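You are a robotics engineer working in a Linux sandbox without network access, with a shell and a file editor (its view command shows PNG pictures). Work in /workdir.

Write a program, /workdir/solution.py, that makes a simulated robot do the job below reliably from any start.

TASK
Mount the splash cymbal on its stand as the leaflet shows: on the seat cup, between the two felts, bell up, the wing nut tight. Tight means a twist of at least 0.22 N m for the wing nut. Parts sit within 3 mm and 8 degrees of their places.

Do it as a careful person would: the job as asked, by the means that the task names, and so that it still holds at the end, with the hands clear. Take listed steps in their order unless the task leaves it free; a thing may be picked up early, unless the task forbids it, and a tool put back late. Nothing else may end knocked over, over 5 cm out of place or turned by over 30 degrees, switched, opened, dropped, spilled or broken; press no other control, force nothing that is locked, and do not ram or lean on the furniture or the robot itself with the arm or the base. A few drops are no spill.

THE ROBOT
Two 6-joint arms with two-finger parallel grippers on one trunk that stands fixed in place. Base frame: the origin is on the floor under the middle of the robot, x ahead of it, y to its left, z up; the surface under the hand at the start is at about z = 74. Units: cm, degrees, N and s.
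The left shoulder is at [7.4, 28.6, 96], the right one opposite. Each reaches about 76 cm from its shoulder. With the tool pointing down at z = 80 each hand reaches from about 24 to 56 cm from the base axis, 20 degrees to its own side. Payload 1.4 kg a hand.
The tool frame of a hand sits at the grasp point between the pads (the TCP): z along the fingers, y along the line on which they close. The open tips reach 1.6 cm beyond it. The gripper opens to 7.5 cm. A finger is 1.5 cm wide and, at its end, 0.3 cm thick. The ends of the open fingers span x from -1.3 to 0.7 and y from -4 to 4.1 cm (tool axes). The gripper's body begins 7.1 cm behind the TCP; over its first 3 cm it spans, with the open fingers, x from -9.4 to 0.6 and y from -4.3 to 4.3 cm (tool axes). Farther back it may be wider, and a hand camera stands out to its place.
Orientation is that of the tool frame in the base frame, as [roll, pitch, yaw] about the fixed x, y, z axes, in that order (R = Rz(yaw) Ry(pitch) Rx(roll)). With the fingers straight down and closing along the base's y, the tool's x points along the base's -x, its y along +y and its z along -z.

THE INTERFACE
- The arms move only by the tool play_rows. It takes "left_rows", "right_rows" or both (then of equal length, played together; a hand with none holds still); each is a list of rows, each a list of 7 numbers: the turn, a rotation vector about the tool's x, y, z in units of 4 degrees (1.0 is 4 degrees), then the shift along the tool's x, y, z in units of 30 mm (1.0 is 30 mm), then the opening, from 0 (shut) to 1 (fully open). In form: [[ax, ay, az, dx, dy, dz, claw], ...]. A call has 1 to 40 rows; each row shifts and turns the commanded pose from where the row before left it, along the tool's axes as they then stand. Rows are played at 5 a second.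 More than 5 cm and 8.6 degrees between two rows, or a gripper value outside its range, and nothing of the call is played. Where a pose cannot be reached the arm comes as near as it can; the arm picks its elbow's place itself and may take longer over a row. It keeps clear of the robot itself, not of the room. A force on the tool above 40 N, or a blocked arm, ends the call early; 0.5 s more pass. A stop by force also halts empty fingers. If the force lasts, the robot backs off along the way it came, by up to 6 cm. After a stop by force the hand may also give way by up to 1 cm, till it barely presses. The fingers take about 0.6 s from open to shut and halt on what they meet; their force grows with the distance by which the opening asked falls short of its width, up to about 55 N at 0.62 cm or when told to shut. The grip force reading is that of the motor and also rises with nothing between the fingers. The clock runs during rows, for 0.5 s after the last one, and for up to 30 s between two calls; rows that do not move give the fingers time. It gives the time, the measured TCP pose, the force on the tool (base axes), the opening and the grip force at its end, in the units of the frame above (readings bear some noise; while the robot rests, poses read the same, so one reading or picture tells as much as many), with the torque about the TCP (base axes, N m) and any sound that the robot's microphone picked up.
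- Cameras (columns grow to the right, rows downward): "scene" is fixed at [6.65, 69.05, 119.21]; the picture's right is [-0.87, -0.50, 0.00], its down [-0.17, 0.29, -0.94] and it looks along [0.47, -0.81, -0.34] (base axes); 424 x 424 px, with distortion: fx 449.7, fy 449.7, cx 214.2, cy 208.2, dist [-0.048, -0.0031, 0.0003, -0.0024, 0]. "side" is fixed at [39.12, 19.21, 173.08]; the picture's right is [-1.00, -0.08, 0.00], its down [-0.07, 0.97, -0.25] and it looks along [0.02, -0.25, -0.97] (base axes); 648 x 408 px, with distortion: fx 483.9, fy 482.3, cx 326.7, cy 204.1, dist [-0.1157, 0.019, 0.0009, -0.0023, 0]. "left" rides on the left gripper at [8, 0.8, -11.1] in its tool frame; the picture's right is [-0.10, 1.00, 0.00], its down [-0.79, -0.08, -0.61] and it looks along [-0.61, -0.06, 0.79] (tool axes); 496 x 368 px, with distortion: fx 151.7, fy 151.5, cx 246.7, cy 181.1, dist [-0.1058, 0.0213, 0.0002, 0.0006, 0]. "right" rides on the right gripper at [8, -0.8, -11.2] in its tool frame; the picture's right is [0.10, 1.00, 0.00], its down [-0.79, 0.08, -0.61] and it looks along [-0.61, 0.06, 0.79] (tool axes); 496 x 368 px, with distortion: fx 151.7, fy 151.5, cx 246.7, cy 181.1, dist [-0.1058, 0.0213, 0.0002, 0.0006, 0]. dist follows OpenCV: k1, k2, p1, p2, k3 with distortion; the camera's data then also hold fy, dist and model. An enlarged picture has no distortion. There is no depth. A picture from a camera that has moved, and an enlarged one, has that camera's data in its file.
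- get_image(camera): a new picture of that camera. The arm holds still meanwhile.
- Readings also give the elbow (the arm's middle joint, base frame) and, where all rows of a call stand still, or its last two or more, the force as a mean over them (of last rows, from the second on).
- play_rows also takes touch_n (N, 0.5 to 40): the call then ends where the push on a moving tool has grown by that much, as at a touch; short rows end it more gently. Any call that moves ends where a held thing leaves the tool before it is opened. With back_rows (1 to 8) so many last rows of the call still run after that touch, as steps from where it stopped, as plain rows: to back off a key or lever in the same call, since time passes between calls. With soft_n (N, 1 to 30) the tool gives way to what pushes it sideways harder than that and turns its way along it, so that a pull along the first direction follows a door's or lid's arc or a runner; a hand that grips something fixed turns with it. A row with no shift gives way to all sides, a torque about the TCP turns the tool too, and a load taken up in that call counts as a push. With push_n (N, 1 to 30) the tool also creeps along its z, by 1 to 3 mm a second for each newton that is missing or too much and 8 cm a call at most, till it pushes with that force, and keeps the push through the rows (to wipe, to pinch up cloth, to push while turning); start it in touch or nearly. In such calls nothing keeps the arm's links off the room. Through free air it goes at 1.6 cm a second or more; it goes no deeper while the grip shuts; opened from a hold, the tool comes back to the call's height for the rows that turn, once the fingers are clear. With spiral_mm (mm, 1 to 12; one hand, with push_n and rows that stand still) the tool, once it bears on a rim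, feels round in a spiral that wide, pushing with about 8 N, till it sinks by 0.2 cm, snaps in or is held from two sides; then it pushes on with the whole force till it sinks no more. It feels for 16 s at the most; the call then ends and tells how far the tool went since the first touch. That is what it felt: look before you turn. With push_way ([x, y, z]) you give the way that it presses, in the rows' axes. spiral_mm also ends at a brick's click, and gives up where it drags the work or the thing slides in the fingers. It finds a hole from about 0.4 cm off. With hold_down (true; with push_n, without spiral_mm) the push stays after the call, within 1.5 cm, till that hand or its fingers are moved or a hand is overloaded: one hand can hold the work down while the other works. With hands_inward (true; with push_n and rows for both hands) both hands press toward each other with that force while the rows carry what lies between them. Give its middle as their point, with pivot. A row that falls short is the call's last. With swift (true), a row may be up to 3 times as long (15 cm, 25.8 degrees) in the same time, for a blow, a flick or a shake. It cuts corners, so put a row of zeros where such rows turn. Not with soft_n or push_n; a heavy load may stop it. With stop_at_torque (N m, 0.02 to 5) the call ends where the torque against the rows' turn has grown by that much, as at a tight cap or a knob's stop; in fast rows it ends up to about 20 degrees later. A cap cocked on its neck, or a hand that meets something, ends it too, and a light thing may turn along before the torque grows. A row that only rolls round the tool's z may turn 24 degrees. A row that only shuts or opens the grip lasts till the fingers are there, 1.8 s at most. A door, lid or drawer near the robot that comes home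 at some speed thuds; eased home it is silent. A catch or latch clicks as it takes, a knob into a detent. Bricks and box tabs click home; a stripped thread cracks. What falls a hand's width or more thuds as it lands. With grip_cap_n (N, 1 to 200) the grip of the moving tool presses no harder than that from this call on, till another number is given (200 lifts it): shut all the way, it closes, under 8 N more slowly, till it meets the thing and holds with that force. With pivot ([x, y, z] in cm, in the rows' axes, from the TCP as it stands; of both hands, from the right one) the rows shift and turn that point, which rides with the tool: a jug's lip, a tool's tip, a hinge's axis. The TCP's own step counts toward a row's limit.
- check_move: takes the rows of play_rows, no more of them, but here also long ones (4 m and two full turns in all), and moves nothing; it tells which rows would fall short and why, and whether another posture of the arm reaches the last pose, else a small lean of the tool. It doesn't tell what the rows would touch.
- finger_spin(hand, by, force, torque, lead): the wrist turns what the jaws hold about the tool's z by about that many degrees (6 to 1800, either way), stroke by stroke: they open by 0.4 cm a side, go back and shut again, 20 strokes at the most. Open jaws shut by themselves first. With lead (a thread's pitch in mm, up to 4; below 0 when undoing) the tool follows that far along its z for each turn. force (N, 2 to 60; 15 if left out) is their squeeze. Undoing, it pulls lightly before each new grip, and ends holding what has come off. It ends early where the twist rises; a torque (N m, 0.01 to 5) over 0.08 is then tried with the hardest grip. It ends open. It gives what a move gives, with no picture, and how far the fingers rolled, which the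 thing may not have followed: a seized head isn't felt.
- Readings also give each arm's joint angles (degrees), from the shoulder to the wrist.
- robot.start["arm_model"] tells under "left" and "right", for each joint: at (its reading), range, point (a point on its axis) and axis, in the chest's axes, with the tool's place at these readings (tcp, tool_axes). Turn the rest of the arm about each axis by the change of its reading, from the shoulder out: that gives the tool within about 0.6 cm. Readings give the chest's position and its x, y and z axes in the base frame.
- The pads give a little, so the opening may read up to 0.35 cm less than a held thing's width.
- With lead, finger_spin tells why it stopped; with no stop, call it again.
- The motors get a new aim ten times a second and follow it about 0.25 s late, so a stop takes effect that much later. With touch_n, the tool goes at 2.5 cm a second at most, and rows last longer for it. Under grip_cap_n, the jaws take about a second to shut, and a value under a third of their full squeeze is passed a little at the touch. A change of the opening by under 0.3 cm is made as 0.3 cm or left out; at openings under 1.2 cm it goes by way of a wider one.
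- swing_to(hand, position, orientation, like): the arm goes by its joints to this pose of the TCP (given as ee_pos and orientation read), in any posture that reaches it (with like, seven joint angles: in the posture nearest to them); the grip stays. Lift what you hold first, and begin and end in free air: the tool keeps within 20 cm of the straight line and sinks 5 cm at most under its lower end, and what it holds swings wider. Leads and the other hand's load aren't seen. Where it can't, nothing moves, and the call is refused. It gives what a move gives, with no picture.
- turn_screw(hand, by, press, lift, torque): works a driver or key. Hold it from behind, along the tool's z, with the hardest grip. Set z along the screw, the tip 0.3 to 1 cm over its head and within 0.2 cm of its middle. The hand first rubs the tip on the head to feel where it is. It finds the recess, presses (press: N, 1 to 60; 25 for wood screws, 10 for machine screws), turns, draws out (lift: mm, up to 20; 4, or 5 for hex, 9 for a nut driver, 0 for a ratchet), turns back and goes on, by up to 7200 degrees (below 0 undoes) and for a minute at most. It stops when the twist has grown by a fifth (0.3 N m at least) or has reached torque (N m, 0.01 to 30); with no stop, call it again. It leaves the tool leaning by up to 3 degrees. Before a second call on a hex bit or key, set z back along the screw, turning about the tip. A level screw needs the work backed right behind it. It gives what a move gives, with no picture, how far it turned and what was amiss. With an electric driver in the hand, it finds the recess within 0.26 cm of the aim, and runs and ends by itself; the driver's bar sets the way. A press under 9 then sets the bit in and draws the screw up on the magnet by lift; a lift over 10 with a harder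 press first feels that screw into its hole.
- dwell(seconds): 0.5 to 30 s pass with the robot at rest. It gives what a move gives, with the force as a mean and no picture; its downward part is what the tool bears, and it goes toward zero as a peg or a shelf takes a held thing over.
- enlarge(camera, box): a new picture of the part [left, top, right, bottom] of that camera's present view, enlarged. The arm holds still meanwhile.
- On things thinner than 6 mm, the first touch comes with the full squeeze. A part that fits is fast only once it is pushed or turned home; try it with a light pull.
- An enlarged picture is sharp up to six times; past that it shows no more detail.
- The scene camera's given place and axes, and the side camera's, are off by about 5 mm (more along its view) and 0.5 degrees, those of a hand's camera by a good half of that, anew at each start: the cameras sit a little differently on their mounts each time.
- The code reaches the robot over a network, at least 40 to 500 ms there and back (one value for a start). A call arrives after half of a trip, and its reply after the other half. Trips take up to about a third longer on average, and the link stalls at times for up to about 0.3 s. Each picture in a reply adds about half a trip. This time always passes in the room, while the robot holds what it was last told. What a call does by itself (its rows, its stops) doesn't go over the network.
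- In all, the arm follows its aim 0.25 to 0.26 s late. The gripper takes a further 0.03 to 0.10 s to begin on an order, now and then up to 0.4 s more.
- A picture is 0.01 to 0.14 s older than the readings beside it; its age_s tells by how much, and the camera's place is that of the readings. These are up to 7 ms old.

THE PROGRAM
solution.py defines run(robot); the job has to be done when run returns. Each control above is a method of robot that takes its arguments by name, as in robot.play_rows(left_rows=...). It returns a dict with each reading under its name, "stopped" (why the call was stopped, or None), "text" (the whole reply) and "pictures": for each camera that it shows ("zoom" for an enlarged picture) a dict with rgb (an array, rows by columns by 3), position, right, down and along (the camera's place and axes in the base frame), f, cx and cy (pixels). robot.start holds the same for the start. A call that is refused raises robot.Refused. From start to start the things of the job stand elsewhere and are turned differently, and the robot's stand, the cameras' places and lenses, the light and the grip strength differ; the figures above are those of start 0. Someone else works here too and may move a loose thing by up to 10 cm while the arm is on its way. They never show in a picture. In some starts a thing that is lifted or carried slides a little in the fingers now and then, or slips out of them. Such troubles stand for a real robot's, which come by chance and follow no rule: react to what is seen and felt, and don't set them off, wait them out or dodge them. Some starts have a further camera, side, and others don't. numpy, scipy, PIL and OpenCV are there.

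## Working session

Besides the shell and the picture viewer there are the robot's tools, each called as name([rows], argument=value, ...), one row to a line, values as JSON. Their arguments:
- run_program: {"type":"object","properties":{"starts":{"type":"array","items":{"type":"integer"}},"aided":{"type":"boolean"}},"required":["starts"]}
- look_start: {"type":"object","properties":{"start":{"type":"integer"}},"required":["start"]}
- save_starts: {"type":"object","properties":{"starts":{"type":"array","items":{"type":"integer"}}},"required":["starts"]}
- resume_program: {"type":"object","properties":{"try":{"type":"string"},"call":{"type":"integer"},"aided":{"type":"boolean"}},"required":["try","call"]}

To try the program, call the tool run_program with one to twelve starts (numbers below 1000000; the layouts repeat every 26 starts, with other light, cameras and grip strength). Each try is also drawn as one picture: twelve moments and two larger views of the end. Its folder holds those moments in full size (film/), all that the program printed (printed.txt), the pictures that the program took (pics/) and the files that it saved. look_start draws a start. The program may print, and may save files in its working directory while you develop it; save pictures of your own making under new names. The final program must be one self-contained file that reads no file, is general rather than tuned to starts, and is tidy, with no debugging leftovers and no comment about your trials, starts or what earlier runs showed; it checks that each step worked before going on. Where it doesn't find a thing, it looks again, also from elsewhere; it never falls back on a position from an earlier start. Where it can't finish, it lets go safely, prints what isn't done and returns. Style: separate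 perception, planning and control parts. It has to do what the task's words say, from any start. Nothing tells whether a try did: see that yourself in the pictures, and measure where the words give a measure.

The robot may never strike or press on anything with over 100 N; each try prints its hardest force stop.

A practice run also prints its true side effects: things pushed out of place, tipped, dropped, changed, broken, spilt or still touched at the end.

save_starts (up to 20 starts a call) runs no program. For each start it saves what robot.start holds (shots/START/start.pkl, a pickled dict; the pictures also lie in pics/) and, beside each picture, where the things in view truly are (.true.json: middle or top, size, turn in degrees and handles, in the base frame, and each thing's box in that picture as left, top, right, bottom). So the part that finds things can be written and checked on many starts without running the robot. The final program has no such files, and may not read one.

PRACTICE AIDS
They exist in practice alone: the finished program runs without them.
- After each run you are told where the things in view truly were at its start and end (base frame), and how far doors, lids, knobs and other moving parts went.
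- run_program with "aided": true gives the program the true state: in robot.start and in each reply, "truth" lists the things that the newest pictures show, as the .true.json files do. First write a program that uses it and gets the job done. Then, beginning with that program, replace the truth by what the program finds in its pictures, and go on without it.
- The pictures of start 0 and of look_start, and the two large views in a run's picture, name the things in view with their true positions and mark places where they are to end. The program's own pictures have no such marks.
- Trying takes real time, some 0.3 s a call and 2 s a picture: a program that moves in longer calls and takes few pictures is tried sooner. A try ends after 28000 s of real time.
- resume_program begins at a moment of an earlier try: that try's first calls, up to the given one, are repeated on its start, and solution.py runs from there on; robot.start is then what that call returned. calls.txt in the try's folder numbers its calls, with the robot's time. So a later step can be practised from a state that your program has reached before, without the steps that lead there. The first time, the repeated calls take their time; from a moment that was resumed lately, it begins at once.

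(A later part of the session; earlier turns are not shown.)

```bash
cd /workdir; ls; wc -l src/*.py dev/*.py; ls runs | tail -20
```

```text
dev
pics
runs
shots
solution.py
src
start0
   106 src/a_geometry.py
   250 src/b_shapes.py
   168 src/c_fitting.py
   252 src/d_scene.py
   256 src/e_planning.py
   238 src/f_arm.py
   295 src/g_job.py
    73 dev/ba.py
    70 dev/ba2.py
     6 dev/build.py
   263 dev/core.py
  1565 dev/core2.py
    32 dev/cymreach.py
   105 dev/dbg.py
    27 dev/dims.py
     8 dev/err.py
    42 dev/err2.py
    41 dev/err3.py
    43 dev/fing.py
    15 dev/holdreach.py
    37 dev/kin.py
    79 dev/lib.py
    18 dev/mont.py
     9 dev/ov.py
    38 dev/reach.py
    40 dev/reg0.py
    22 dev/shapes.py
    15 dev/swreach.py
     9 dev/t.py
    39 dev/t_plan.py
    14 dev/t_right.py
    17 dev/t_spots.py
    26 dev/vis.py
    53 dev/x_base.py
    46 dev/x_cup.py
    38 dev/x_cym.py
    19 dev/x_cym2.py
    14 dev/x_felt.py
    16 dev/x_find.py
    22 dev/x_motion.py
    11 dev/x_nut.py
    17 dev/x_top.py
    29 dev/x_turn.py
    39 dev/x_turn2.py
  4522 total
007_start0
007_start1
008_start0
009_start0
010_start0
011_start0
012_start0
013_start0
014_start0
015_start0
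016_start0
017_start0
018_start0
019_start1
019_start8
020_start1
021_start1
021_start2
021_start5
021_start8
```

```bash
cd /workdir; cat src/a_*.py src/b_*.py src/c_*.py
```

```text
"""Mount a splash cymbal on its stand: seat cup, felt, cymbal, felt, wing nut.

Perception fits the outlines of known shapes to the hand cameras' pictures, planning picks
hand poses and routes that are reachable and clear, control moves the soft arms and does the
steps. Lengths are in cm. Azimuths, leans and tilts are in degrees, rotation vectors and
joint angles in radians.
"""
from itertools import product
from typing import NamedTuple

import cv2
import numpy as np
from scipy.ndimage import binary_erosion, gaussian_filter, gaussian_filter1d, maximum_filter, maximum_filter1d
from scipy.spatial import ConvexHull
from scipy.spatial.transform import Rotation


# ======================================================================================
# Geometry
# ======================================================================================

UP = np.array([0.0, 0.0, 1.0])


def length(v):
    return np.linalg.norm(v, axis=-1)


def unit(v):
    return v / (length(v)[..., None] + 1e-12)


def turn(vector):
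    return Rotation.from_rotvec(vector).as_matrix()


def turn_of(matrix):
    return Rotation.from_matrix(matrix).as_rotvec()


def turn_between(a, b):
    """The shortest rotation that takes the unit vector a to b."""
    axis = np.cross(a, b)
    return turn(unit(axis) * np.arctan2(length(axis), a @ b))


def yawed(degrees):
    return turn(UP * np.radians(degrees))


def bearing(v):
    return np.degrees(np.arctan2(v[1], v[0]))


def wrapped(degrees, period=360):
    return (degrees + period / 2) % period - period / 2


def leaning(azimuth, lean, roll=0.0):
    """Tool axes with the fingers leaning from straight down toward an azimuth."""
    return Rotation.from_euler("ZYZ", [azimuth, 180 - lean, roll], degrees=True).as_matrix()


def spread(shift, degrees):
    """Standard deviations of a pose: three shifts and three turns."""
    return np.r_[np.broadcast_to(shift, 3), np.radians(np.broadcast_to(degrees, 3))] + 1e-6


def circle(radius, height, count):
    angles = np.linspace(0, 2 * np.pi, count, endpoint=False)
    return np.c_[radius * np.cos(angles), radius * np.sin(angles), np.full(count, height)]


class Pose:
    """A position p and axes R."""

    def __init__(self, p=(0, 0, 0), R=np.eye(3)):
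        self.p, self.R = np.array(p, float), np.array(R, float)

    def __matmul__(self, other):
        return Pose(self.out(other.p), self.R @ other.R)

    def inv(self):
        return Pose(-self.p @ self.R, self.R.T)

    def out(self, x):
        return np.asarray(x) @ self.R.T + self.p

    def into(self, x):
        return (np.asarray(x) - self.p) @ self.R

    def shifted(self, d):
        return Pose(self.p + d, self.R)

    def moved(self, d):
        return Pose(self.p + d[:3], turn(d[3:]) @ self.R)

    def turned(self, R, centre):
        return Pose(centre + R @ (self.p - centre), R @ self.R)

    def minus(self, other):
        return np.r_[self.p - other.p, turn_of(self.R @ other.R.T)]

    def tilt(self):
        return np.degrees(np.arccos(np.clip(self.R[2, 2], -1, 1)))


# ======================================================================================
# Shapes
# ======================================================================================
# A contour is a list of pieces (points, tangents, outward directions, look). The look names
# the colour step across the outline; "edge" stands for any step.

class Lathe:
    """A solid of revolution; its profile runs (radius, height) with the solid on its left."""

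    def __init__(self, profile, looks, creases=()):
        self.profile, self.looks, self.creases = np.array(profile, float), looks, creases
        step = np.diff(self.profile, axis=0)
        self.normals = unit(np.c_[step[:, 1], -step[:, 0]])
        rings = [ring for a, b in zip(self.profile, self.profile[1:])
                 for ring in np.linspace(a, b, int(length(b - a) / 1.5) + 1, endpoint=False)]
        self.points = np.vstack([circle(r, h, int(5 * r) + 4) for r, h in rings])

    def contour(self, eye, spacing):
        return [*self.rims(eye, spacing), *self.flanks(eye, spacing)]

    def rims(self, eye, spacing):
        for i, (r, h) in enumerate(self.profile[1:-1], 1):
            (a, b), (c, d) = self.normals[i - 1:i + 1]
            if self.looks[i] is None or a * d - b * c <= 0:
                continue
            radial = circle(1, 0, int(np.clip(2 * np.pi * r / spacing, 12, 160)))
            x, tangent = r * radial + h * UP, np.cross(UP, radial)
            below, above = a * radial + b * UP, c * radial + d * UP
            sees_below, sees_above = ((n * (eye - x)).sum(1) > 0 for n in (below, above))
            rim, crease = sees_below != sees_above, sees_below & sees_above & (i in self.creases)
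            yield x[rim], tangent[rim], (below + above)[rim], self.looks[i]
            yield x[crease], tangent[crease], (below - above)[crease], "edge"

    def flanks(self, eye, spacing):
        for (r0, h0), (r1, h1), (a, b), look in zip(self.profile, self.profile[1:], self.normals, self.looks):
            if a < 0.3 or look is None:
                continue
            cos = (r0 - b / a * (eye[2] - h0)) / max(length(eye[:2]), 1e-6)
            for side in (1, -1) if abs(cos) < 1 else ():
                radial = yawed(bearing(eye) + side * np.degrees(np.arccos(cos)))[:, 0]
                yield straight(r0 * radial + h0 * UP, r1 * radial + h1 * UP, a * radial + b * UP, look, spacing)

    def hides(self, eye, x):
        d = x - eye
        far = 1 - 0.12 / length(d)
        rise = np.where(abs(d[:, 2]) < 1e-9, 1e-9, d[:, 2])
        hit = np.zeros(len(x), bool)
        for (r0, h0), (r1, h1) in zip(self.profile, self.profile[1:]):
            if h0 == h1:
                t = (h0 - eye[2]) / rise
                r = length(eye[:2] + t[:, None] * d[:, :2])
                hit |= (t > 0) & (t < far) & (r > min(r0, r1)) & (r < max(r0, r1))
                continue
            slope = (r1 - r0) / (h1 - h0)
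            r_eye = r0 + slope * (eye[2] - h0)
            a = (d[:, :2] ** 2).sum(1) - (slope * rise) ** 2
            b = d[:, :2] @ eye[:2] - r_eye * slope * rise
            disc = b * b - a * (eye[:2] @ eye[:2] - r_eye ** 2)
            cuts = disc > 1e-3 * a * a / (d * d).sum(1)
            for sign in (1, -1):
                t = (-b + sign * np.sqrt(np.maximum(disc, 0))) / (a + 1e-12)
                z = eye[2] + t * rise
                hit |= cuts & (t > 0) & (t < far) & (z > min(h0, h1)) & (z < max(h0, h1))
        return hit


class Hull:
    """A convex body."""

    def __init__(self, points):
        self.points = np.array(points, float)
        planes = np.unique(ConvexHull(self.points).equations.round(6), axis=0)
        self.normals, self.offsets = planes[:, :3], -planes[:, 3]

    def hides(self, eye, x):
        rate = (x - eye) @ self.normals.T
        t = (self.offsets - 0.01 - self.normals @ eye) / np.where(abs(rate) < 1e-9, 1e-9, rate)
        return np.where(rate < 0, t, 0).max(1) < np.where(rate >= 0, t, 1).min(1)

    def distance(self, x):
        return (x @ self.normals.T - self.offsets).max(-1)


class Plate(Hull):
    """A convex outline in the x-z plane, drawn out along y."""

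    def __init__(self, outline, half):
        super().__init__([(x, y, z) for y in (-half, half) for x, z in outline])
        on_face = abs(self.points @ self.normals.T - self.offsets) < 1e-4
        self.edges = [(self.points[a], self.points[b], np.flatnonzero(on_face[a] & on_face[b]))
                      for a in range(len(on_face)) for b in range(a) if (on_face[a] & on_face[b]).sum() == 2]

    def contour(self, eye, spacing):
        facing = self.normals @ eye > self.offsets
        return [straight(a, b, self.normals[f] + self.normals[g] * (1 if facing[f] != facing[g] else -1),
                         "edge", spacing) for a, b, (f, g) in self.edges if facing[f] or facing[g]]


class Wire:
    """A bare outline; side tells on which side of it, as it is seen, the body lies."""

    def __init__(self, points, side, look, spacing=0.0):
        self.points, self.side, self.look, self.spacing = np.array(points, float), side, look, spacing

    def contour(self, eye, spacing):
        return [straight(a, b, self.side * unit(np.cross(b - a, eye - a)), self.look, max(spacing, self.spacing))
                for a, b in zip(self.points, self.points[1:])]

    def hides(self, eye, x):
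        return np.zeros(len(x), bool)


def straight(a, b, outward, look, spacing):
    count = int(length(b - a) / spacing)
    s = (np.arange(count)[:, None] + 0.5) / max(count, 1)
    return a + s * (b - a), 0 * s + unit(b - a), 0 * s + outward, look


def block(xs, ys, zs):
    return list(product(xs, ys, zs))


class Thing:
    """Solids at a pose; a soft thing is scaled along its own axes."""

    def __init__(self, solids, pose=Pose()):
        self.solids, self.pose, self.scale = solids, pose, np.ones(3)

    def local(self, x):
        return self.pose.into(x) / self.scale

    def points(self):
        return self.pose.out(np.vstack([solid.points for solid in self.solids]))

    def hides(self, eye, x):
        eye, x = self.local(eye), self.local(x)
        return np.any([solid.hides(eye, x) for solid in self.solids], axis=0)


class Kind(NamedTuple):
    """What a part looks like and how it is handled; heights count from its lower face."""
    name: str
    solids: list
    look: str
    radius: float
    height: float
    rests: tuple = ((0, 0),)  # tilt and roll of each way in which it can lie
    hole: float = 0.0  # height at which the rod enters
    depth: float = 0.0  # how far below the rod's top the hole is brought before the hand opens
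    hold: float = 0.0  # height of the point on its axis by which a grip is aimed
    pad: tuple = (0, 0, 1)  # that point in the tool frame
    leans: tuple = (32, 39, 25, 45, 18)  # the first is the best
    roll: float = 0.0  # of the left hand
    opening: float = 0.0
    squeeze: float = 0.0
    widths: tuple = ()  # least and most opening of a good grip


class Part(Thing):
    def __init__(self, kind, seat=None):
        super().__init__(kind.solids)
        self.kind, self.seat = kind, seat
        self.known = self.mounted = False
        self.origin = None

    @property
    def middle(self):
        return self.pose.out(UP * self.kind.height / 2)

    @property
    def hole(self):
        return self.pose.out(UP * self.kind.hole)

    @property
    def hold(self):
        return self.pose.out(UP * self.kind.hold)

    def gripped(self, hand):
        """The pose that the part takes when the fingers shut on it."""
        closing, axis = hand.R[:, 1], self.pose.R[:, 2]
        if self.kind is CYMBAL:
            outward = unit(hand.p - self.hold)
            return self.pose.turned(turn(np.cross(outward, axis) * np.radians(CYMBAL_SLOPE)), self.hold)
        R = self.pose.R
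        if self.kind is FELT:
            across = unit(np.cross(closing, axis))
            R = np.c_[across, np.cross(axis, across), axis]
        return Pose(self.pose.p + closing * (closing @ (hand.p - self.hold)), R)


BOARD_Z, BOARD_THICKNESS, BOARD_HALF = 74.9, 0.9, np.array([10.64, 27.62])
COLLAR_TOP, SLEEVE_TOP, ROD_TOP, PEG_HEIGHT = 12.2, 15.79, 16.9, 4.8
CYMBAL_SLOPE = 8.0
LEAFLET_GAP = 16.0  # the leaflet leans back from this far behind the board's middle
HUB_RADIUS = 0.945
WING = [(0.9, 0.3), (2, 0.78), (2.27, 1.93), (1.62, 2.37), (0.8, 1.38)]

BOARD = [Wire([(*(BOARD_HALF * s), 0) for s in ((1, -1), (1, 1), (-1, 1), (-1, -1), (1, -1))], 1, "grey", 0.3)]
PEG = [Lathe([(0, 0), (1.5, 0), (1.5, 6), (0.45, 6), (0.45, 6.8), (0, 6.8)], [None] * 6)]
STAND = Kind(
    "stand",
    [Lathe([(0, 0.1), (5.97, 0.15), (5.94, 1.145), (1.8, 1.6), (1, 2.7), (0.795, 2.7), (0.795, 11.32),
            (1.137, 11.32), (1.137, COLLAR_TOP), (0.4, COLLAR_TOP), (0.4, 16.8), (0.3, ROD_TOP), (0, ROD_TOP)],
           [None, "dark", "dark", None, None] + ["edge"] * 7, creases=(8,))],
    "dark", radius=6.0, height=1.6)
CUP = Kind(
    "seat cup",
    [Lathe([(0.45, 0), (1.888, 0.02), (1.888, 0.89), (0.595, 0.89), (0.595, 3.585), (0.45, 3.585), (0.45, 0)],
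           ["dark"] * 5 + [None])],
    "dark", radius=1.9, height=3.585, rests=((0, 0), (90, 0), (115.6, 0)),
    depth=4.5, hold=2.5, opening=4.4, squeeze=30, widths=(0.8, 1.5))
FELT = Kind(
    "felt",
    [Lathe([(0.72, 0), (1.785, 0), (1.785, 1.19), (0.72, 1.19), (0.72, 0)], ["red"] * 3 + ["edge"], creases=(2, 3))],
    "red", radius=1.785, height=1.19, rests=((0, 0), (90, 0)),
    depth=1.2, hold=0.9, opening=6.0, squeeze=4, widths=(2.3, 3.7))
CYMBAL = Kind(
    "cymbal",
    [Lathe([(0.68, 1.2), (1.95, 1.2), (2.65, 0.62), (7.57, 0), (7.6, 0.15), (2.7, 0.72), (2, 1.33), (0.68, 1.33),
            (0.68, 1.2)], [None] * 3 + ["brass"] * 2 + [None, None, "edge"])],
    "brass", radius=7.6, height=1.33, hole=1.2,
    depth=2.6, hold=1.24, pad=(6.28, 0, 0), leans=(85, 80), roll=-90, opening=4.4, squeeze=200, widths=(0.06, 0.6))
NUT = Kind(
    "wing nut",
    [Lathe([(0.43, 0), (HUB_RADIUS, 0), (HUB_RADIUS, 1.37), (0.43, 1.37), (0.43, 0)], ["edge"] * 4, creases=(2, 3)),
     Plate(WING, 0.2), Plate([(-x, z) for x, z in WING], 0.2)],
    "edge", radius=2.27, height=2.37, rests=((0, 0), (90, 0), (90, 18), (90, -18)),
    depth=0.3, hold=1.9, opening=6.5, squeeze=25, widths=(4.15, 4.8))
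STACK = [(CUP, COLLAR_TOP), (FELT, 13.09), (CYMBAL, 13.09), (FELT, 14.45), (NUT, 15.9)]  # heights on the stand

FINGER_OUTLINE = np.array([(-3.48, 0, -2.2), (-0.6, 0, 1.53), (0.54, 0, 1.55), (0.6, 0.27, 1.6), (0.6, 0.76, -1.15),
                           (0.6, 1.36, -2.6)])
FINGER_SECTIONS = [(1.65, -0.65, 0.33), (-1.2, -2.8, 0.85), (-6, -7, 2.4), (-7.1, -9.4, 2.4)]  # z, back, thickness
HAND_BODY = [Hull(block((-9.4, 0.7), (-5, 5), (-10.5, -7.1))), Hull(block((-7.6, -1.2), (-3.2, 3.2), (-24, -10)))]
HAND_CAMERA = Hull(block((0, 10.5), (-3, 3), (-15, -10.5)))


def finger_wires(width):
    return [Wire((FINGER_OUTLINE + [0, width / 2, 0]) * [1, side, 1], -side, "dark") for side in (1, -1)]


def hand_solids(width):
    solids = list(HAND_BODY)
    for side in (1, -1):
        rings = [block((back, 0.68), (side * (width / 2 - 0.03), side * (width / 2 + thickness)), [z])
                 for z, back, thickness in FINGER_SECTIONS]
        solids += [Hull(a + b) for a, b in zip(rings, rings[1:])]
    return solids


# ======================================================================================
# Perception: fitting outlines to pictures
# ======================================================================================

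RANDOM = np.random.default_rng(0)
LOOKS = {  # how the log colour steps on the way out of a body
    "grey": np.array([0.5, 0.5, -1]),
    "brass": np.array([-0.5, -0.5, 1]),
    "dark": np.ones(3) / 3,
    "red": np.array([-1.0, 1, 0]),
}


def log_colour(rgb):
    return np.log(rgb + np.float32(14))


def camera_pose(picture):
    axes = np.array([picture["right"], picture["down"], picture["along"]], float).T
    return Pose(picture["position"], turn(turn_of(axes)))


class View:
    """A picture from a camera that is mounted on a thing."""

    def __init__(self, picture, carrier, mount):
        self.rgb = np.asarray(picture["rgb"], np.float32)
        self.carrier, self.mount = carrier, mount
        self.f = np.array([picture["f"], picture.get("fy", picture["f"])])
        self.centre = np.array([picture["cx"], picture["cy"]])
        self.dist = np.array(picture.get("dist", np.zeros(5)), float)
        self.size = np.array(self.rgb.shape[1::-1])

    @property
    def pose(self):
        return self.carrier.pose @ self.mount

    def project(self, x):
        q = self.pose.into(x)
        u, v = (q[..., i] / np.maximum(q[..., 2], 1e-3) for i in (0, 1))
        k1, k2, p1, p2, k3 = self.dist
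        r2 = np.minimum(u * u + v * v, 25)
        gain = 1 + r2 * (k1 + r2 * (k2 + r2 * k3))
        bent = [u * gain + 2 * p1 * u * v + p2 * (r2 + 2 * u * u), v * gain + p1 * (r2 + 2 * v * v) + 2 * p2 * u * v]
        return np.stack(bent, -1) * self.f + self.centre

    def shows(self, x, cover):
        """Which of the points are in the picture and not behind one of the covering things."""
        uv = self.project(x)
        seen = ((uv > 2) & (uv < self.size - 3)).all(-1)
        for thing in cover:
            seen[seen] = ~thing.hides(self.pose.p, x[seen])
        return seen

    def sample(self, uv):
        uv = uv.astype(np.float32)
        return cv2.remap(self.rgb, uv[..., 0], uv[..., 1], cv2.INTER_LINEAR, borderMode=cv2.BORDER_REPLICATE)


class Trace:
    """The visible contour of one thing in one view, with the picture's edges across it."""

    def __init__(self, view, thing, cover=()):
        self.view, self.thing = view, thing
        eye = view.pose.p
        spacing = 3.5 * max(length(thing.pose.p - eye), 8) / view.f[0]
        pieces = [piece for solid in thing.solids for piece in solid.contour(thing.local(eye), spacing)]
        x, tangent, outward = (np.vstack([piece[i] for piece in pieces]) for i in range(3))
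        x, tangent, outward = thing.pose.out(x * thing.scale), tangent @ thing.pose.R.T, outward @ thing.pose.R.T
        keep = view.shows(x + 0.02 * unit(outward), [thing, *cover])
        self.x, self.uv = x[keep], view.project(x[keep])
        self.looks = np.concatenate([np.full(len(piece[0]), piece[3]) for piece in pieces])[keep]
        slope = np.stack([(view.project(self.x + 1e-3 * e) - self.uv) / 1e-3 for e in np.eye(3)], -1)
        self.along = unit(np.einsum("nij,nj->ni", slope, tangent[keep]))
        self.across = self.along[:, ::-1] * [1, -1]
        self.across[np.einsum("ni,nij,nj->n", self.across, slope, outward[keep]) < 0] *= -1
        self.slope = np.einsum("ni,nij->nj", self.across, slope)
        self.good = np.zeros(len(self.x), bool)

    def jacobian(self, body):
        """Pixels across the contour for each shift and turn of a body."""
        sign = (body is self.thing) - (body is self.view.carrier)
        return sign * np.c_[self.slope, np.cross(self.x - body.pose.p, self.slope)]

    def colours(self, offsets):
        """Colours at offsets across the contour, smoothed along it."""
        uv = self.uv[:, None] + offsets[..., None] * self.across[:, None]
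        span = np.clip(self.view.f[0] / 220, 1.2, 3.6)
        return np.mean([self.view.sample(uv + k * self.along[:, None]) for k in np.linspace(-span, span, 5)], axis=0)

    def response(self, reach):
        """Edge strength at the offsets -reach..reach, in half pixels."""
        c = log_colour(self.colours(np.arange(-2 * reach - 3, 2 * reach + 4) / 2))
        step = (c[:, 6:] + c[:, 5:-1] + c[:, 4:-2] - c[:, 2:-4] - c[:, 1:-5] - c[:, :-6]) / 3
        strength = np.sqrt((step ** 2).mean(2))
        for look, weights in LOOKS.items():
            strength[self.looks == look] = np.maximum(step[self.looks == look] @ weights, 0)
        return strength

    def edges(self, reach):
        """The offset of the likeliest edge at each point, and how far it can be trusted."""
        strength = self.response(reach + 2)
        offsets = np.arange(strength.shape[1]) / 2 - reach - 2
        strength *= (strength >= maximum_filter1d(strength, 5, axis=1)) & (abs(offsets) <= reach)
        best = (np.sqrt(strength) * np.exp(-(offsets / reach) ** 2)).argmax(1)
        offset, peak = offsets[best], strength[np.arange(len(best)), best]
        for _ in range(2):
            light = self.colours(offset[:, None] + np.linspace(-2, 2, 9)) ** 2.2
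            jump = light[:, -1] - light[:, 0]
            share = np.einsum("nsc,nc->n", light - light[:, :1], jump) / ((jump ** 2).sum(1) + 1e-6)
            offset = offset + np.clip(2 - (share - 0.5) / 2, -0.6, 0.6)
        return offset, np.clip((peak - 0.02) / 0.12, 0, 1)


def search(body, sigma, traces, count=600):
    """Move a body to where its contours lie best on edges, within about 2.5 sigma; gives a score."""
    traces = [trace for trace in traces if len(trace.x)]
    if not traces:
        return 0.0
    J = np.vstack([trace.jacobian(body) for trace in traces]) * sigma
    reach = int(np.clip(2.5 * np.percentile(length(J), 90), 4, 70))
    strength = np.vstack([trace.response(reach) for trace in traces])
    strength = strength / (strength + 0.15)
    strength = np.pad(strength - 0.7 * gaussian_filter1d(strength, 16, axis=1), ((0, 0), (1, 1)))
    pool, scale = np.zeros((1, 6)), 1.1
    for width in np.geomspace(max(reach / 7, 1), 0.7, 7):
        soft = gaussian_filter1d(maximum_filter1d(strength, int(2 * width) * 2 + 1, axis=1), width, axis=1)
        soft[:, [0, -1]] = 0
        first = len(pool) == 1
        scatter = np.linalg.inv(np.eye(6) / scale ** 2 + (0 if first else J.T @ J / len(J) / (2 * width) ** 2))
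        parents = pool[RANDOM.integers(len(pool), size=3 * count if first else count)]
        pool = np.vstack([pool, parents + RANDOM.normal(size=parents.shape) @ np.linalg.cholesky(scatter).T])
        columns = np.clip(np.rint(2 * (pool @ J.T + reach)).astype(int) + 1, 0, soft.shape[1] - 1)
        score = soft[np.arange(len(J)), columns].mean(1) - 0.003 * (pool ** 2).sum(1)
        pool, scale = pool[np.argsort(-score)[:30]], scale * 0.7
    body.pose = body.pose.moved(pool[0] * sigma)
    return score.max()


def refine(priors, make_traces, reaches=(5, 3, 2)):
    """Robust least squares over the poses of several bodies, given as {body: (pose, sigma)}."""
    stiffness = np.concatenate([sigma for _, sigma in priors.values()]) ** -2.0
    for reach in reaches:
        traces = [trace for trace in make_traces() if len(trace.x)]
        if not traces:
            return [], np.diag(1 / stiffness)
        J = np.vstack([np.hstack([trace.jacobian(body) for body in priors]) for trace in traces])
        offset, trust = (np.concatenate(column) for column in zip(*[trace.edges(reach) for trace in traces]))
        strain = np.concatenate([body.pose.minus(pose) for body, (pose, _) in priors.items()])
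        step = np.zeros(len(strain))
        for width in np.geomspace(reach, max(reach / 3, 0.8), 6):
            weight = trust / (1 + ((offset - J @ step) / width) ** 2) ** 2
            information = J.T @ (weight[:, None] * J) + np.diag(stiffness)
            step = np.linalg.solve(information, J.T @ (weight * offset) - stiffness * strain)
        for body, change in zip(priors, step.reshape(-1, 6)):
            body.pose = body.pose.moved(change)
    good = (abs(offset - J @ step) < 1.2) & (trust > 0.25)
    for trace, share in zip(traces, np.split(good, np.cumsum([len(trace.x) for trace in traces]))):
        trace.good = share
    return traces, np.linalg.inv(information)


def agreement(traces, thing=None):
    """The share of an outline that lies on edges; a short outline counts for less."""
    good = [trace.good for trace in traces if thing in (None, trace.thing)]
    return sum(g.sum() for g in good) / max(sum(len(g) for g in good), 40)
```

```bash
cd /workdir; cat src/d_*.py
```

```text
# ======================================================================================
# Perception: the scene
# ======================================================================================

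SEEN = 0.5  # the least agreement with which a thing counts as seen


def wide_view(arm):
    return View(arm.robot.get_image(camera=arm.side)["pictures"][arm.side], arm.hand, arm.mount)


def enlarged_view(arm, wide, middle, half_width):
    half = wide.size * np.clip(half_width / wide.size[0], 1 / 12, 1 / 2)
    middle = np.clip(middle, half, wide.size - half)
    box = [float(v) for v in (*(middle - half), *(middle + half))]
    return View(arm.robot.enlarge(camera=arm.side, box=box)["pictures"]["zoom"], arm.hand, arm.mount)


def close_view(arm, wide, point, radius):
    """An enlarged picture of a ball round a point."""
    rim = wide.project(point + circle(radius, 0, 4) @ wide.pose.R.T)
    middle = wide.project(point)
    return enlarged_view(arm, wide, middle, (abs(rim - middle).max(0) * wide.size[0] / wide.size).max())


def calibrate_camera(arm, wide):
    """Find where the hand's camera truly sits, from the outline of the open fingers."""
    view = enlarged_view(arm, wide, wide.project(arm.pose.out([-1, 0, 0])), wide.size[0] / 8)
    camera, fingers = Thing([], arm.mount), Thing(finger_wires(arm.OPENING))
    view.carrier, view.mount = camera, Pose()
    sigma = spread(0.25, 0.3)
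    search(camera, sigma, [Trace(view, fingers)])
    traces, _ = refine({camera: (arm.mount, sigma)}, lambda: [Trace(view, fingers)], (6, 3, 2))
    if agreement(traces) >= SEEN:
        arm.mount = wide.mount = camera.pose
        arm.calibrated = True


def plan_view(view, xs, ys, z, cover):
    """A picture laid out on a level plane: the cells' places, their colours, which are seen."""
    cells = np.stack(np.meshgrid(xs, ys, [z], indexing="ij"), -1)[:, :, 0]
    return cells, view.sample(view.project(cells)), view.shows(cells, cover)


def blobs(image, size):
    """High where an image has a round bright patch, low along lines."""
    a, b, c = (-gaussian_filter(image, size, order) * size ** 2 for order in ((2, 0), (1, 1), (0, 2)))
    return (a + c) / 2 - np.hypot((a - c) / 2, b)


def board_in(view):
    """Roughly where a view puts the grey board."""
    cells, colours, seen = plan_view(view, np.arange(15, 80), np.arange(-60, 61), BOARD_Z, [view.carrier])
    grey = -log_colour(colours) @ LOOKS["grey"]
    grey = np.clip(grey - np.median(grey[seen]) - 0.15, -0.15, 0.15) * seen
    offsets = np.stack(np.mgrid[-32:33, -32:33], -1)
    fits = []
    for yaw in range(-90, 90, 4):
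        beyond = (abs(offsets @ yawed(yaw)[:2, :2]) - BOARD_HALF).max(-1)
        template = (beyond < 4) * np.where(beyond < 0, 1.0, -1.0)
        score = cv2.filter2D(grey, -1, template, borderType=cv2.BORDER_CONSTANT)
        fits.append((score.max(), yaw, score.argmax()))
    _, yaw, cell = max(fits)
    return Pose(cells.reshape(-1, 3)[cell], yawed(yaw))


def resting_poses(part, spot, level):
    """For each way in which a part can rest at a spot, its poses all round."""
    for tilt, roll in part.kind.rests:
        R = Rotation.from_euler("XZ", [tilt, roll], degrees=True).as_matrix()
        lowest = Thing(part.solids, Pose(R=R)).points()[:, 2].min()
        pose = Pose([*(spot - R[:, 2] * min(part.kind.height / 2, 1.0))[:2], level - lowest], R)
        yield [pose.turned(yawed(yaw), spot) for yaw in range(0, 360 if tilt else 180 if part.kind is NUT else 1, 20)]


class Scene:
    """What is known of the things; the board is the reference for every other pose."""

    def __init__(self, arms):
        self.arms = arms
        self.board, self.stand = Thing(BOARD), Part(STAND)
        self.parts = [Part(kind, seat) for kind, seat in STACK]
        self.fixtures = []

    def bodies(self):
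        return [part for part in (self.stand, *self.parts) if part.known]

    def cover(self, thing):
        return [other for other in self.bodies() + [arm.hand for arm in self.arms] if other is not thing]

    def landmarks(self):
        return [self.board] + [self.stand] * self.stand.known

    def on_rod(self, height):
        return self.stand.pose.p + height * UP

    def beyond_board(self, x):
        return (abs(self.board.pose.into(x)[..., :2]) - BOARD_HALF).max(-1)

    def ground(self, x):
        return BOARD_Z - BOARD_THICKNESS * (self.beyond_board(x) > 0.4)

    def traces(self, views, things):
        return [Trace(view, thing, self.cover(thing)) for view in views for thing in things]

    def find_board(self, views):
        """Place the board, and both hands against it, from a wide view of each hand."""
        priors = {arm.hand: (arm.pose, arm.bias.sigma()) for arm in self.arms}
        apparent = [board_in(view) for view in views]
        self.board.pose = apparent[0]
        for view, pose in zip(views, apparent):
            view.carrier.pose = self.board.pose @ pose.inv() @ view.carrier.pose
            for sigma in spread(1.5, 2.0), spread(0.7, 1.0), spread(0.3, 0.4):
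                search(view.carrier, sigma, self.traces([view], [self.board]))
        priors[self.board] = (self.board.pose, spread([8, 8, 0], [0, 0, 20]))
        traces, covariance = refine(priors, lambda: self.traces(views, [self.board]), (5, 5, 3, 3, 2))
        found = all(agreement([t for t in traces if t.view is view]) >= SEEN for view in views)
        for arm in self.arms:
            seen, arm.hand.pose = arm.pose, priors[arm.hand][0]
            if found:
                arm.observe(seen, np.diag(spread(0.1, 0.15) ** 2))
        return found

    def look(self, arm):
        """A wide picture, with the hand's pose corrected by the board and the stand."""
        wide = wide_view(arm)
        guess, stand, sigma = arm.pose, self.stand.pose, np.hypot(arm.bias.sigma(), spread(0.1, 0.15))
        search(arm.hand, sigma, self.traces([wide], self.landmarks()))
        priors = {arm.hand: (guess, 2 * sigma), self.stand: (stand, spread([0.08, 0.08, 0], 0))}
        traces, covariance = refine(priors, lambda: self.traces([wide], self.landmarks()))
        seen, arm.hand.pose = arm.pose, guess
        if agreement(traces, self.board) < SEEN:
            self.stand.pose = stand
            return wide
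        arm.observe(seen, covariance[:6, :6])
        in_sight = sum(len(trace.x) for trace in traces if trace.thing is self.stand) > 40
        if in_sight and agreement(traces, self.stand) < SEEN / 2:
            self.stand.known = False
        self.restack()
        return wide

    def restack(self):
        for part in self.parts:
            if part.mounted:
                part.pose = Pose(self.on_rod(part.pose.p[2] - BOARD_Z), part.pose.R)

    def locate(self, part, views, sigma):
        """Refine a part's pose; gives the share of its outline that the pictures bear out."""
        guess = part.pose
        search(part, sigma, self.traces(views, [part]))
        search(part, sigma / 3, self.traces(views, [part]), 200)
        return agreement(refine({part: (guess, 2 * sigma)}, lambda: self.traces(views, [part]))[0])

    def best_of(self, part, views, groups, sigma):
        """Put a part at the best of some guesses, the first group being the likeliest; gives its agreement."""
        fine = []
        for poses in groups:
            rough = []
            for part.pose in poses:
                rough.append((search(part, sigma, self.traces(views, [part]), 100 + 600 // len(poses)), part.pose))
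            handicap = 0.05 if fine else 0
            for _, part.pose in sorted(rough, key=lambda fit: -fit[0])[:2]:
                fine.append((self.locate(part, views, sigma / 2) - handicap, part.pose))
        score, part.pose = max(fine, key=lambda fit: fit[0])
        return score

    def spots(self, part, view, level):
        """Places at a level where something of the part's colour and size stands out, likeliest first."""
        cell = part.kind.radius / 7
        x, y, _ = self.board.pose.p
        xs, ys = np.arange(x - 26, x + LEAFLET_GAP, cell), np.arange(y - 44, y + 44, cell)
        cells, colours, seen = plan_view(view, xs, ys, level, self.cover(part))
        eye, tones = view.pose.p, log_colour(colours)
        beyond = self.beyond_board(eye + (cells - eye) * (eye[2] - BOARD_Z) / (eye[2] - level))
        on_board = beyond < 0
        if part.kind.look in LOOKS:
            board, table = (np.median(tones[seen & region], axis=0) for region in (on_board, ~on_board))
            cue = (np.where(on_board[..., None], board, table) - tones) @ LOOKS[part.kind.look]
        else:
            cue = 2 * length(tones - gaussian_filter(tones, (2, 2, 0)))
            seen &= (beyond < -0.3) | (beyond > 1.5)
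        score = blobs(np.maximum(cue, 0) * binary_erosion(seen, iterations=3), 4.5) * np.where(on_board, 1, 0.7)
        peaks = (score == maximum_filter(score, 13)) & (score > 0.025)
        self.dbg = colours, seen, 2*score, np.sort(score[peaks])[::-1]
        return cells[peaks][np.argsort(-score[peaks])]

    def find(self, part, arm, wide):
        """Look for a part in a wide view and check the likely spots in enlarged ones."""
        kind = part.kind
        raised = PEG_HEIGHT if kind is CYMBAL else 0
        slack = 0.2 + 0.15 * kind.radius
        part.known = False
        for spot in self.spots(part, wide, BOARD_Z + raised + min(kind.height / 2, 0.9))[:4]:
            view = close_view(arm, wide, spot, 1.5 * kind.radius + 1)
            poses = resting_poses(part, spot, self.ground(spot) + raised)
            if self.best_of(part, [view], poses, spread([slack, slack, 0.03], [1, 1, 7])) >= SEEN:
                part.known, part.origin = True, part.pose.p
                break
        if part.known and kind is CYMBAL:
            self.fixtures = [Thing(PEG, Pose(part.pose.p - raised * UP))]
        if part.known and kind is STAND:
            part.pose = Pose([*part.pose.p[:2], BOARD_Z])
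            self.restack()
        return part.known

    def find_on_rod(self, part, arms):
        """Look for a part that was let go on the rod, and note whether it lies on its seat."""
        R = yawed(bearing(part.pose.R[:, 0]))
        if part.kind is NUT:
            place = self.on_rod(np.clip(part.pose.p[2] - BOARD_Z, part.seat, ROD_TOP))
            groups = [[Pose(place, yawed(yaw) @ R) for yaw in yaws] for yaws in ([0], range(20, 180, 20))]
        else:
            heights = np.arange(part.seat, ROD_TOP - part.kind.hole, 0.4)
            groups = [[Pose(self.on_rod(height), R) for height in some] for some in (heights[:1], heights[1:])]
        part.pose, part.mounted = groups[0][0], False
        part.known = self.gauge(part, arms, groups)
        miss = part.pose.p - self.on_rod(ROD_TOP if part.kind is NUT else part.seat)
        part.mounted = part.known and length(miss[:2]) < 0.6 and miss[2] < 0.3 and part.pose.tilt() < 8

    def confirm(self, part, arm, wide):
        """Check from close by that a part is still where it was, and refine its pose."""
        view = close_view(arm, wide, part.middle, part.kind.radius + 2)
        part.known = self.locate(part, [view], spread([0.3, 0.3, 0.03], [1, 1, 5])) >= SEEN
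        return part.known

    def gauge(self, part, arms, groups=None):
        """Measure a part against the rod with the cameras of some hands; tells whether it is seen."""
        wides = [self.look(arm) for arm in arms]
        top = self.on_rod(ROD_TOP - 1)
        balls = [(part.middle, 9), (top, 2.5)] if part.kind is CYMBAL else [((part.middle + top) / 2, 3.4)]
        closes = [close_view(arm, wide, *ball) for arm, wide in zip(arms, wides) for ball in balls]
        priors = {arm.hand: (arm.pose, spread(0.15, 0.25)) for arm in arms}
        priors[self.stand] = (self.stand.pose, spread([0.05, 0.05, 0], 0))
        groups = groups or [[part.pose]]
        for arm in arms:
            own = [view for view in closes if view.carrier is arm.hand]
            search(arm.hand, spread(0.06, 0.05), self.traces(own, [self.stand]))
        for sigma in spread(0.12, 2), spread(0.35, 6):
            if self.best_of(part, closes, groups, sigma) >= SEEN:
                break
        priors[part] = (part.pose, spread(0.2, 3))
        traces, covariance = refine(
            priors, lambda: self.traces(wides, self.landmarks()) + self.traces(closes, [self.stand, part]))
        if agreement(traces, part) < SEEN:
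            part.pose = groups[0][0]
        gap = self.stand.pose.p - part.pose.p
        for i, arm in enumerate(arms):
            arm.observe(arm.pose, covariance[6 * i:6 * i + 6, 6 * i:6 * i + 6])
        self.stand.pose = Pose([*(part.pose.p + gap)[:2], BOARD_Z])
        self.restack()
        return agreement(traces, part) >= SEEN
```

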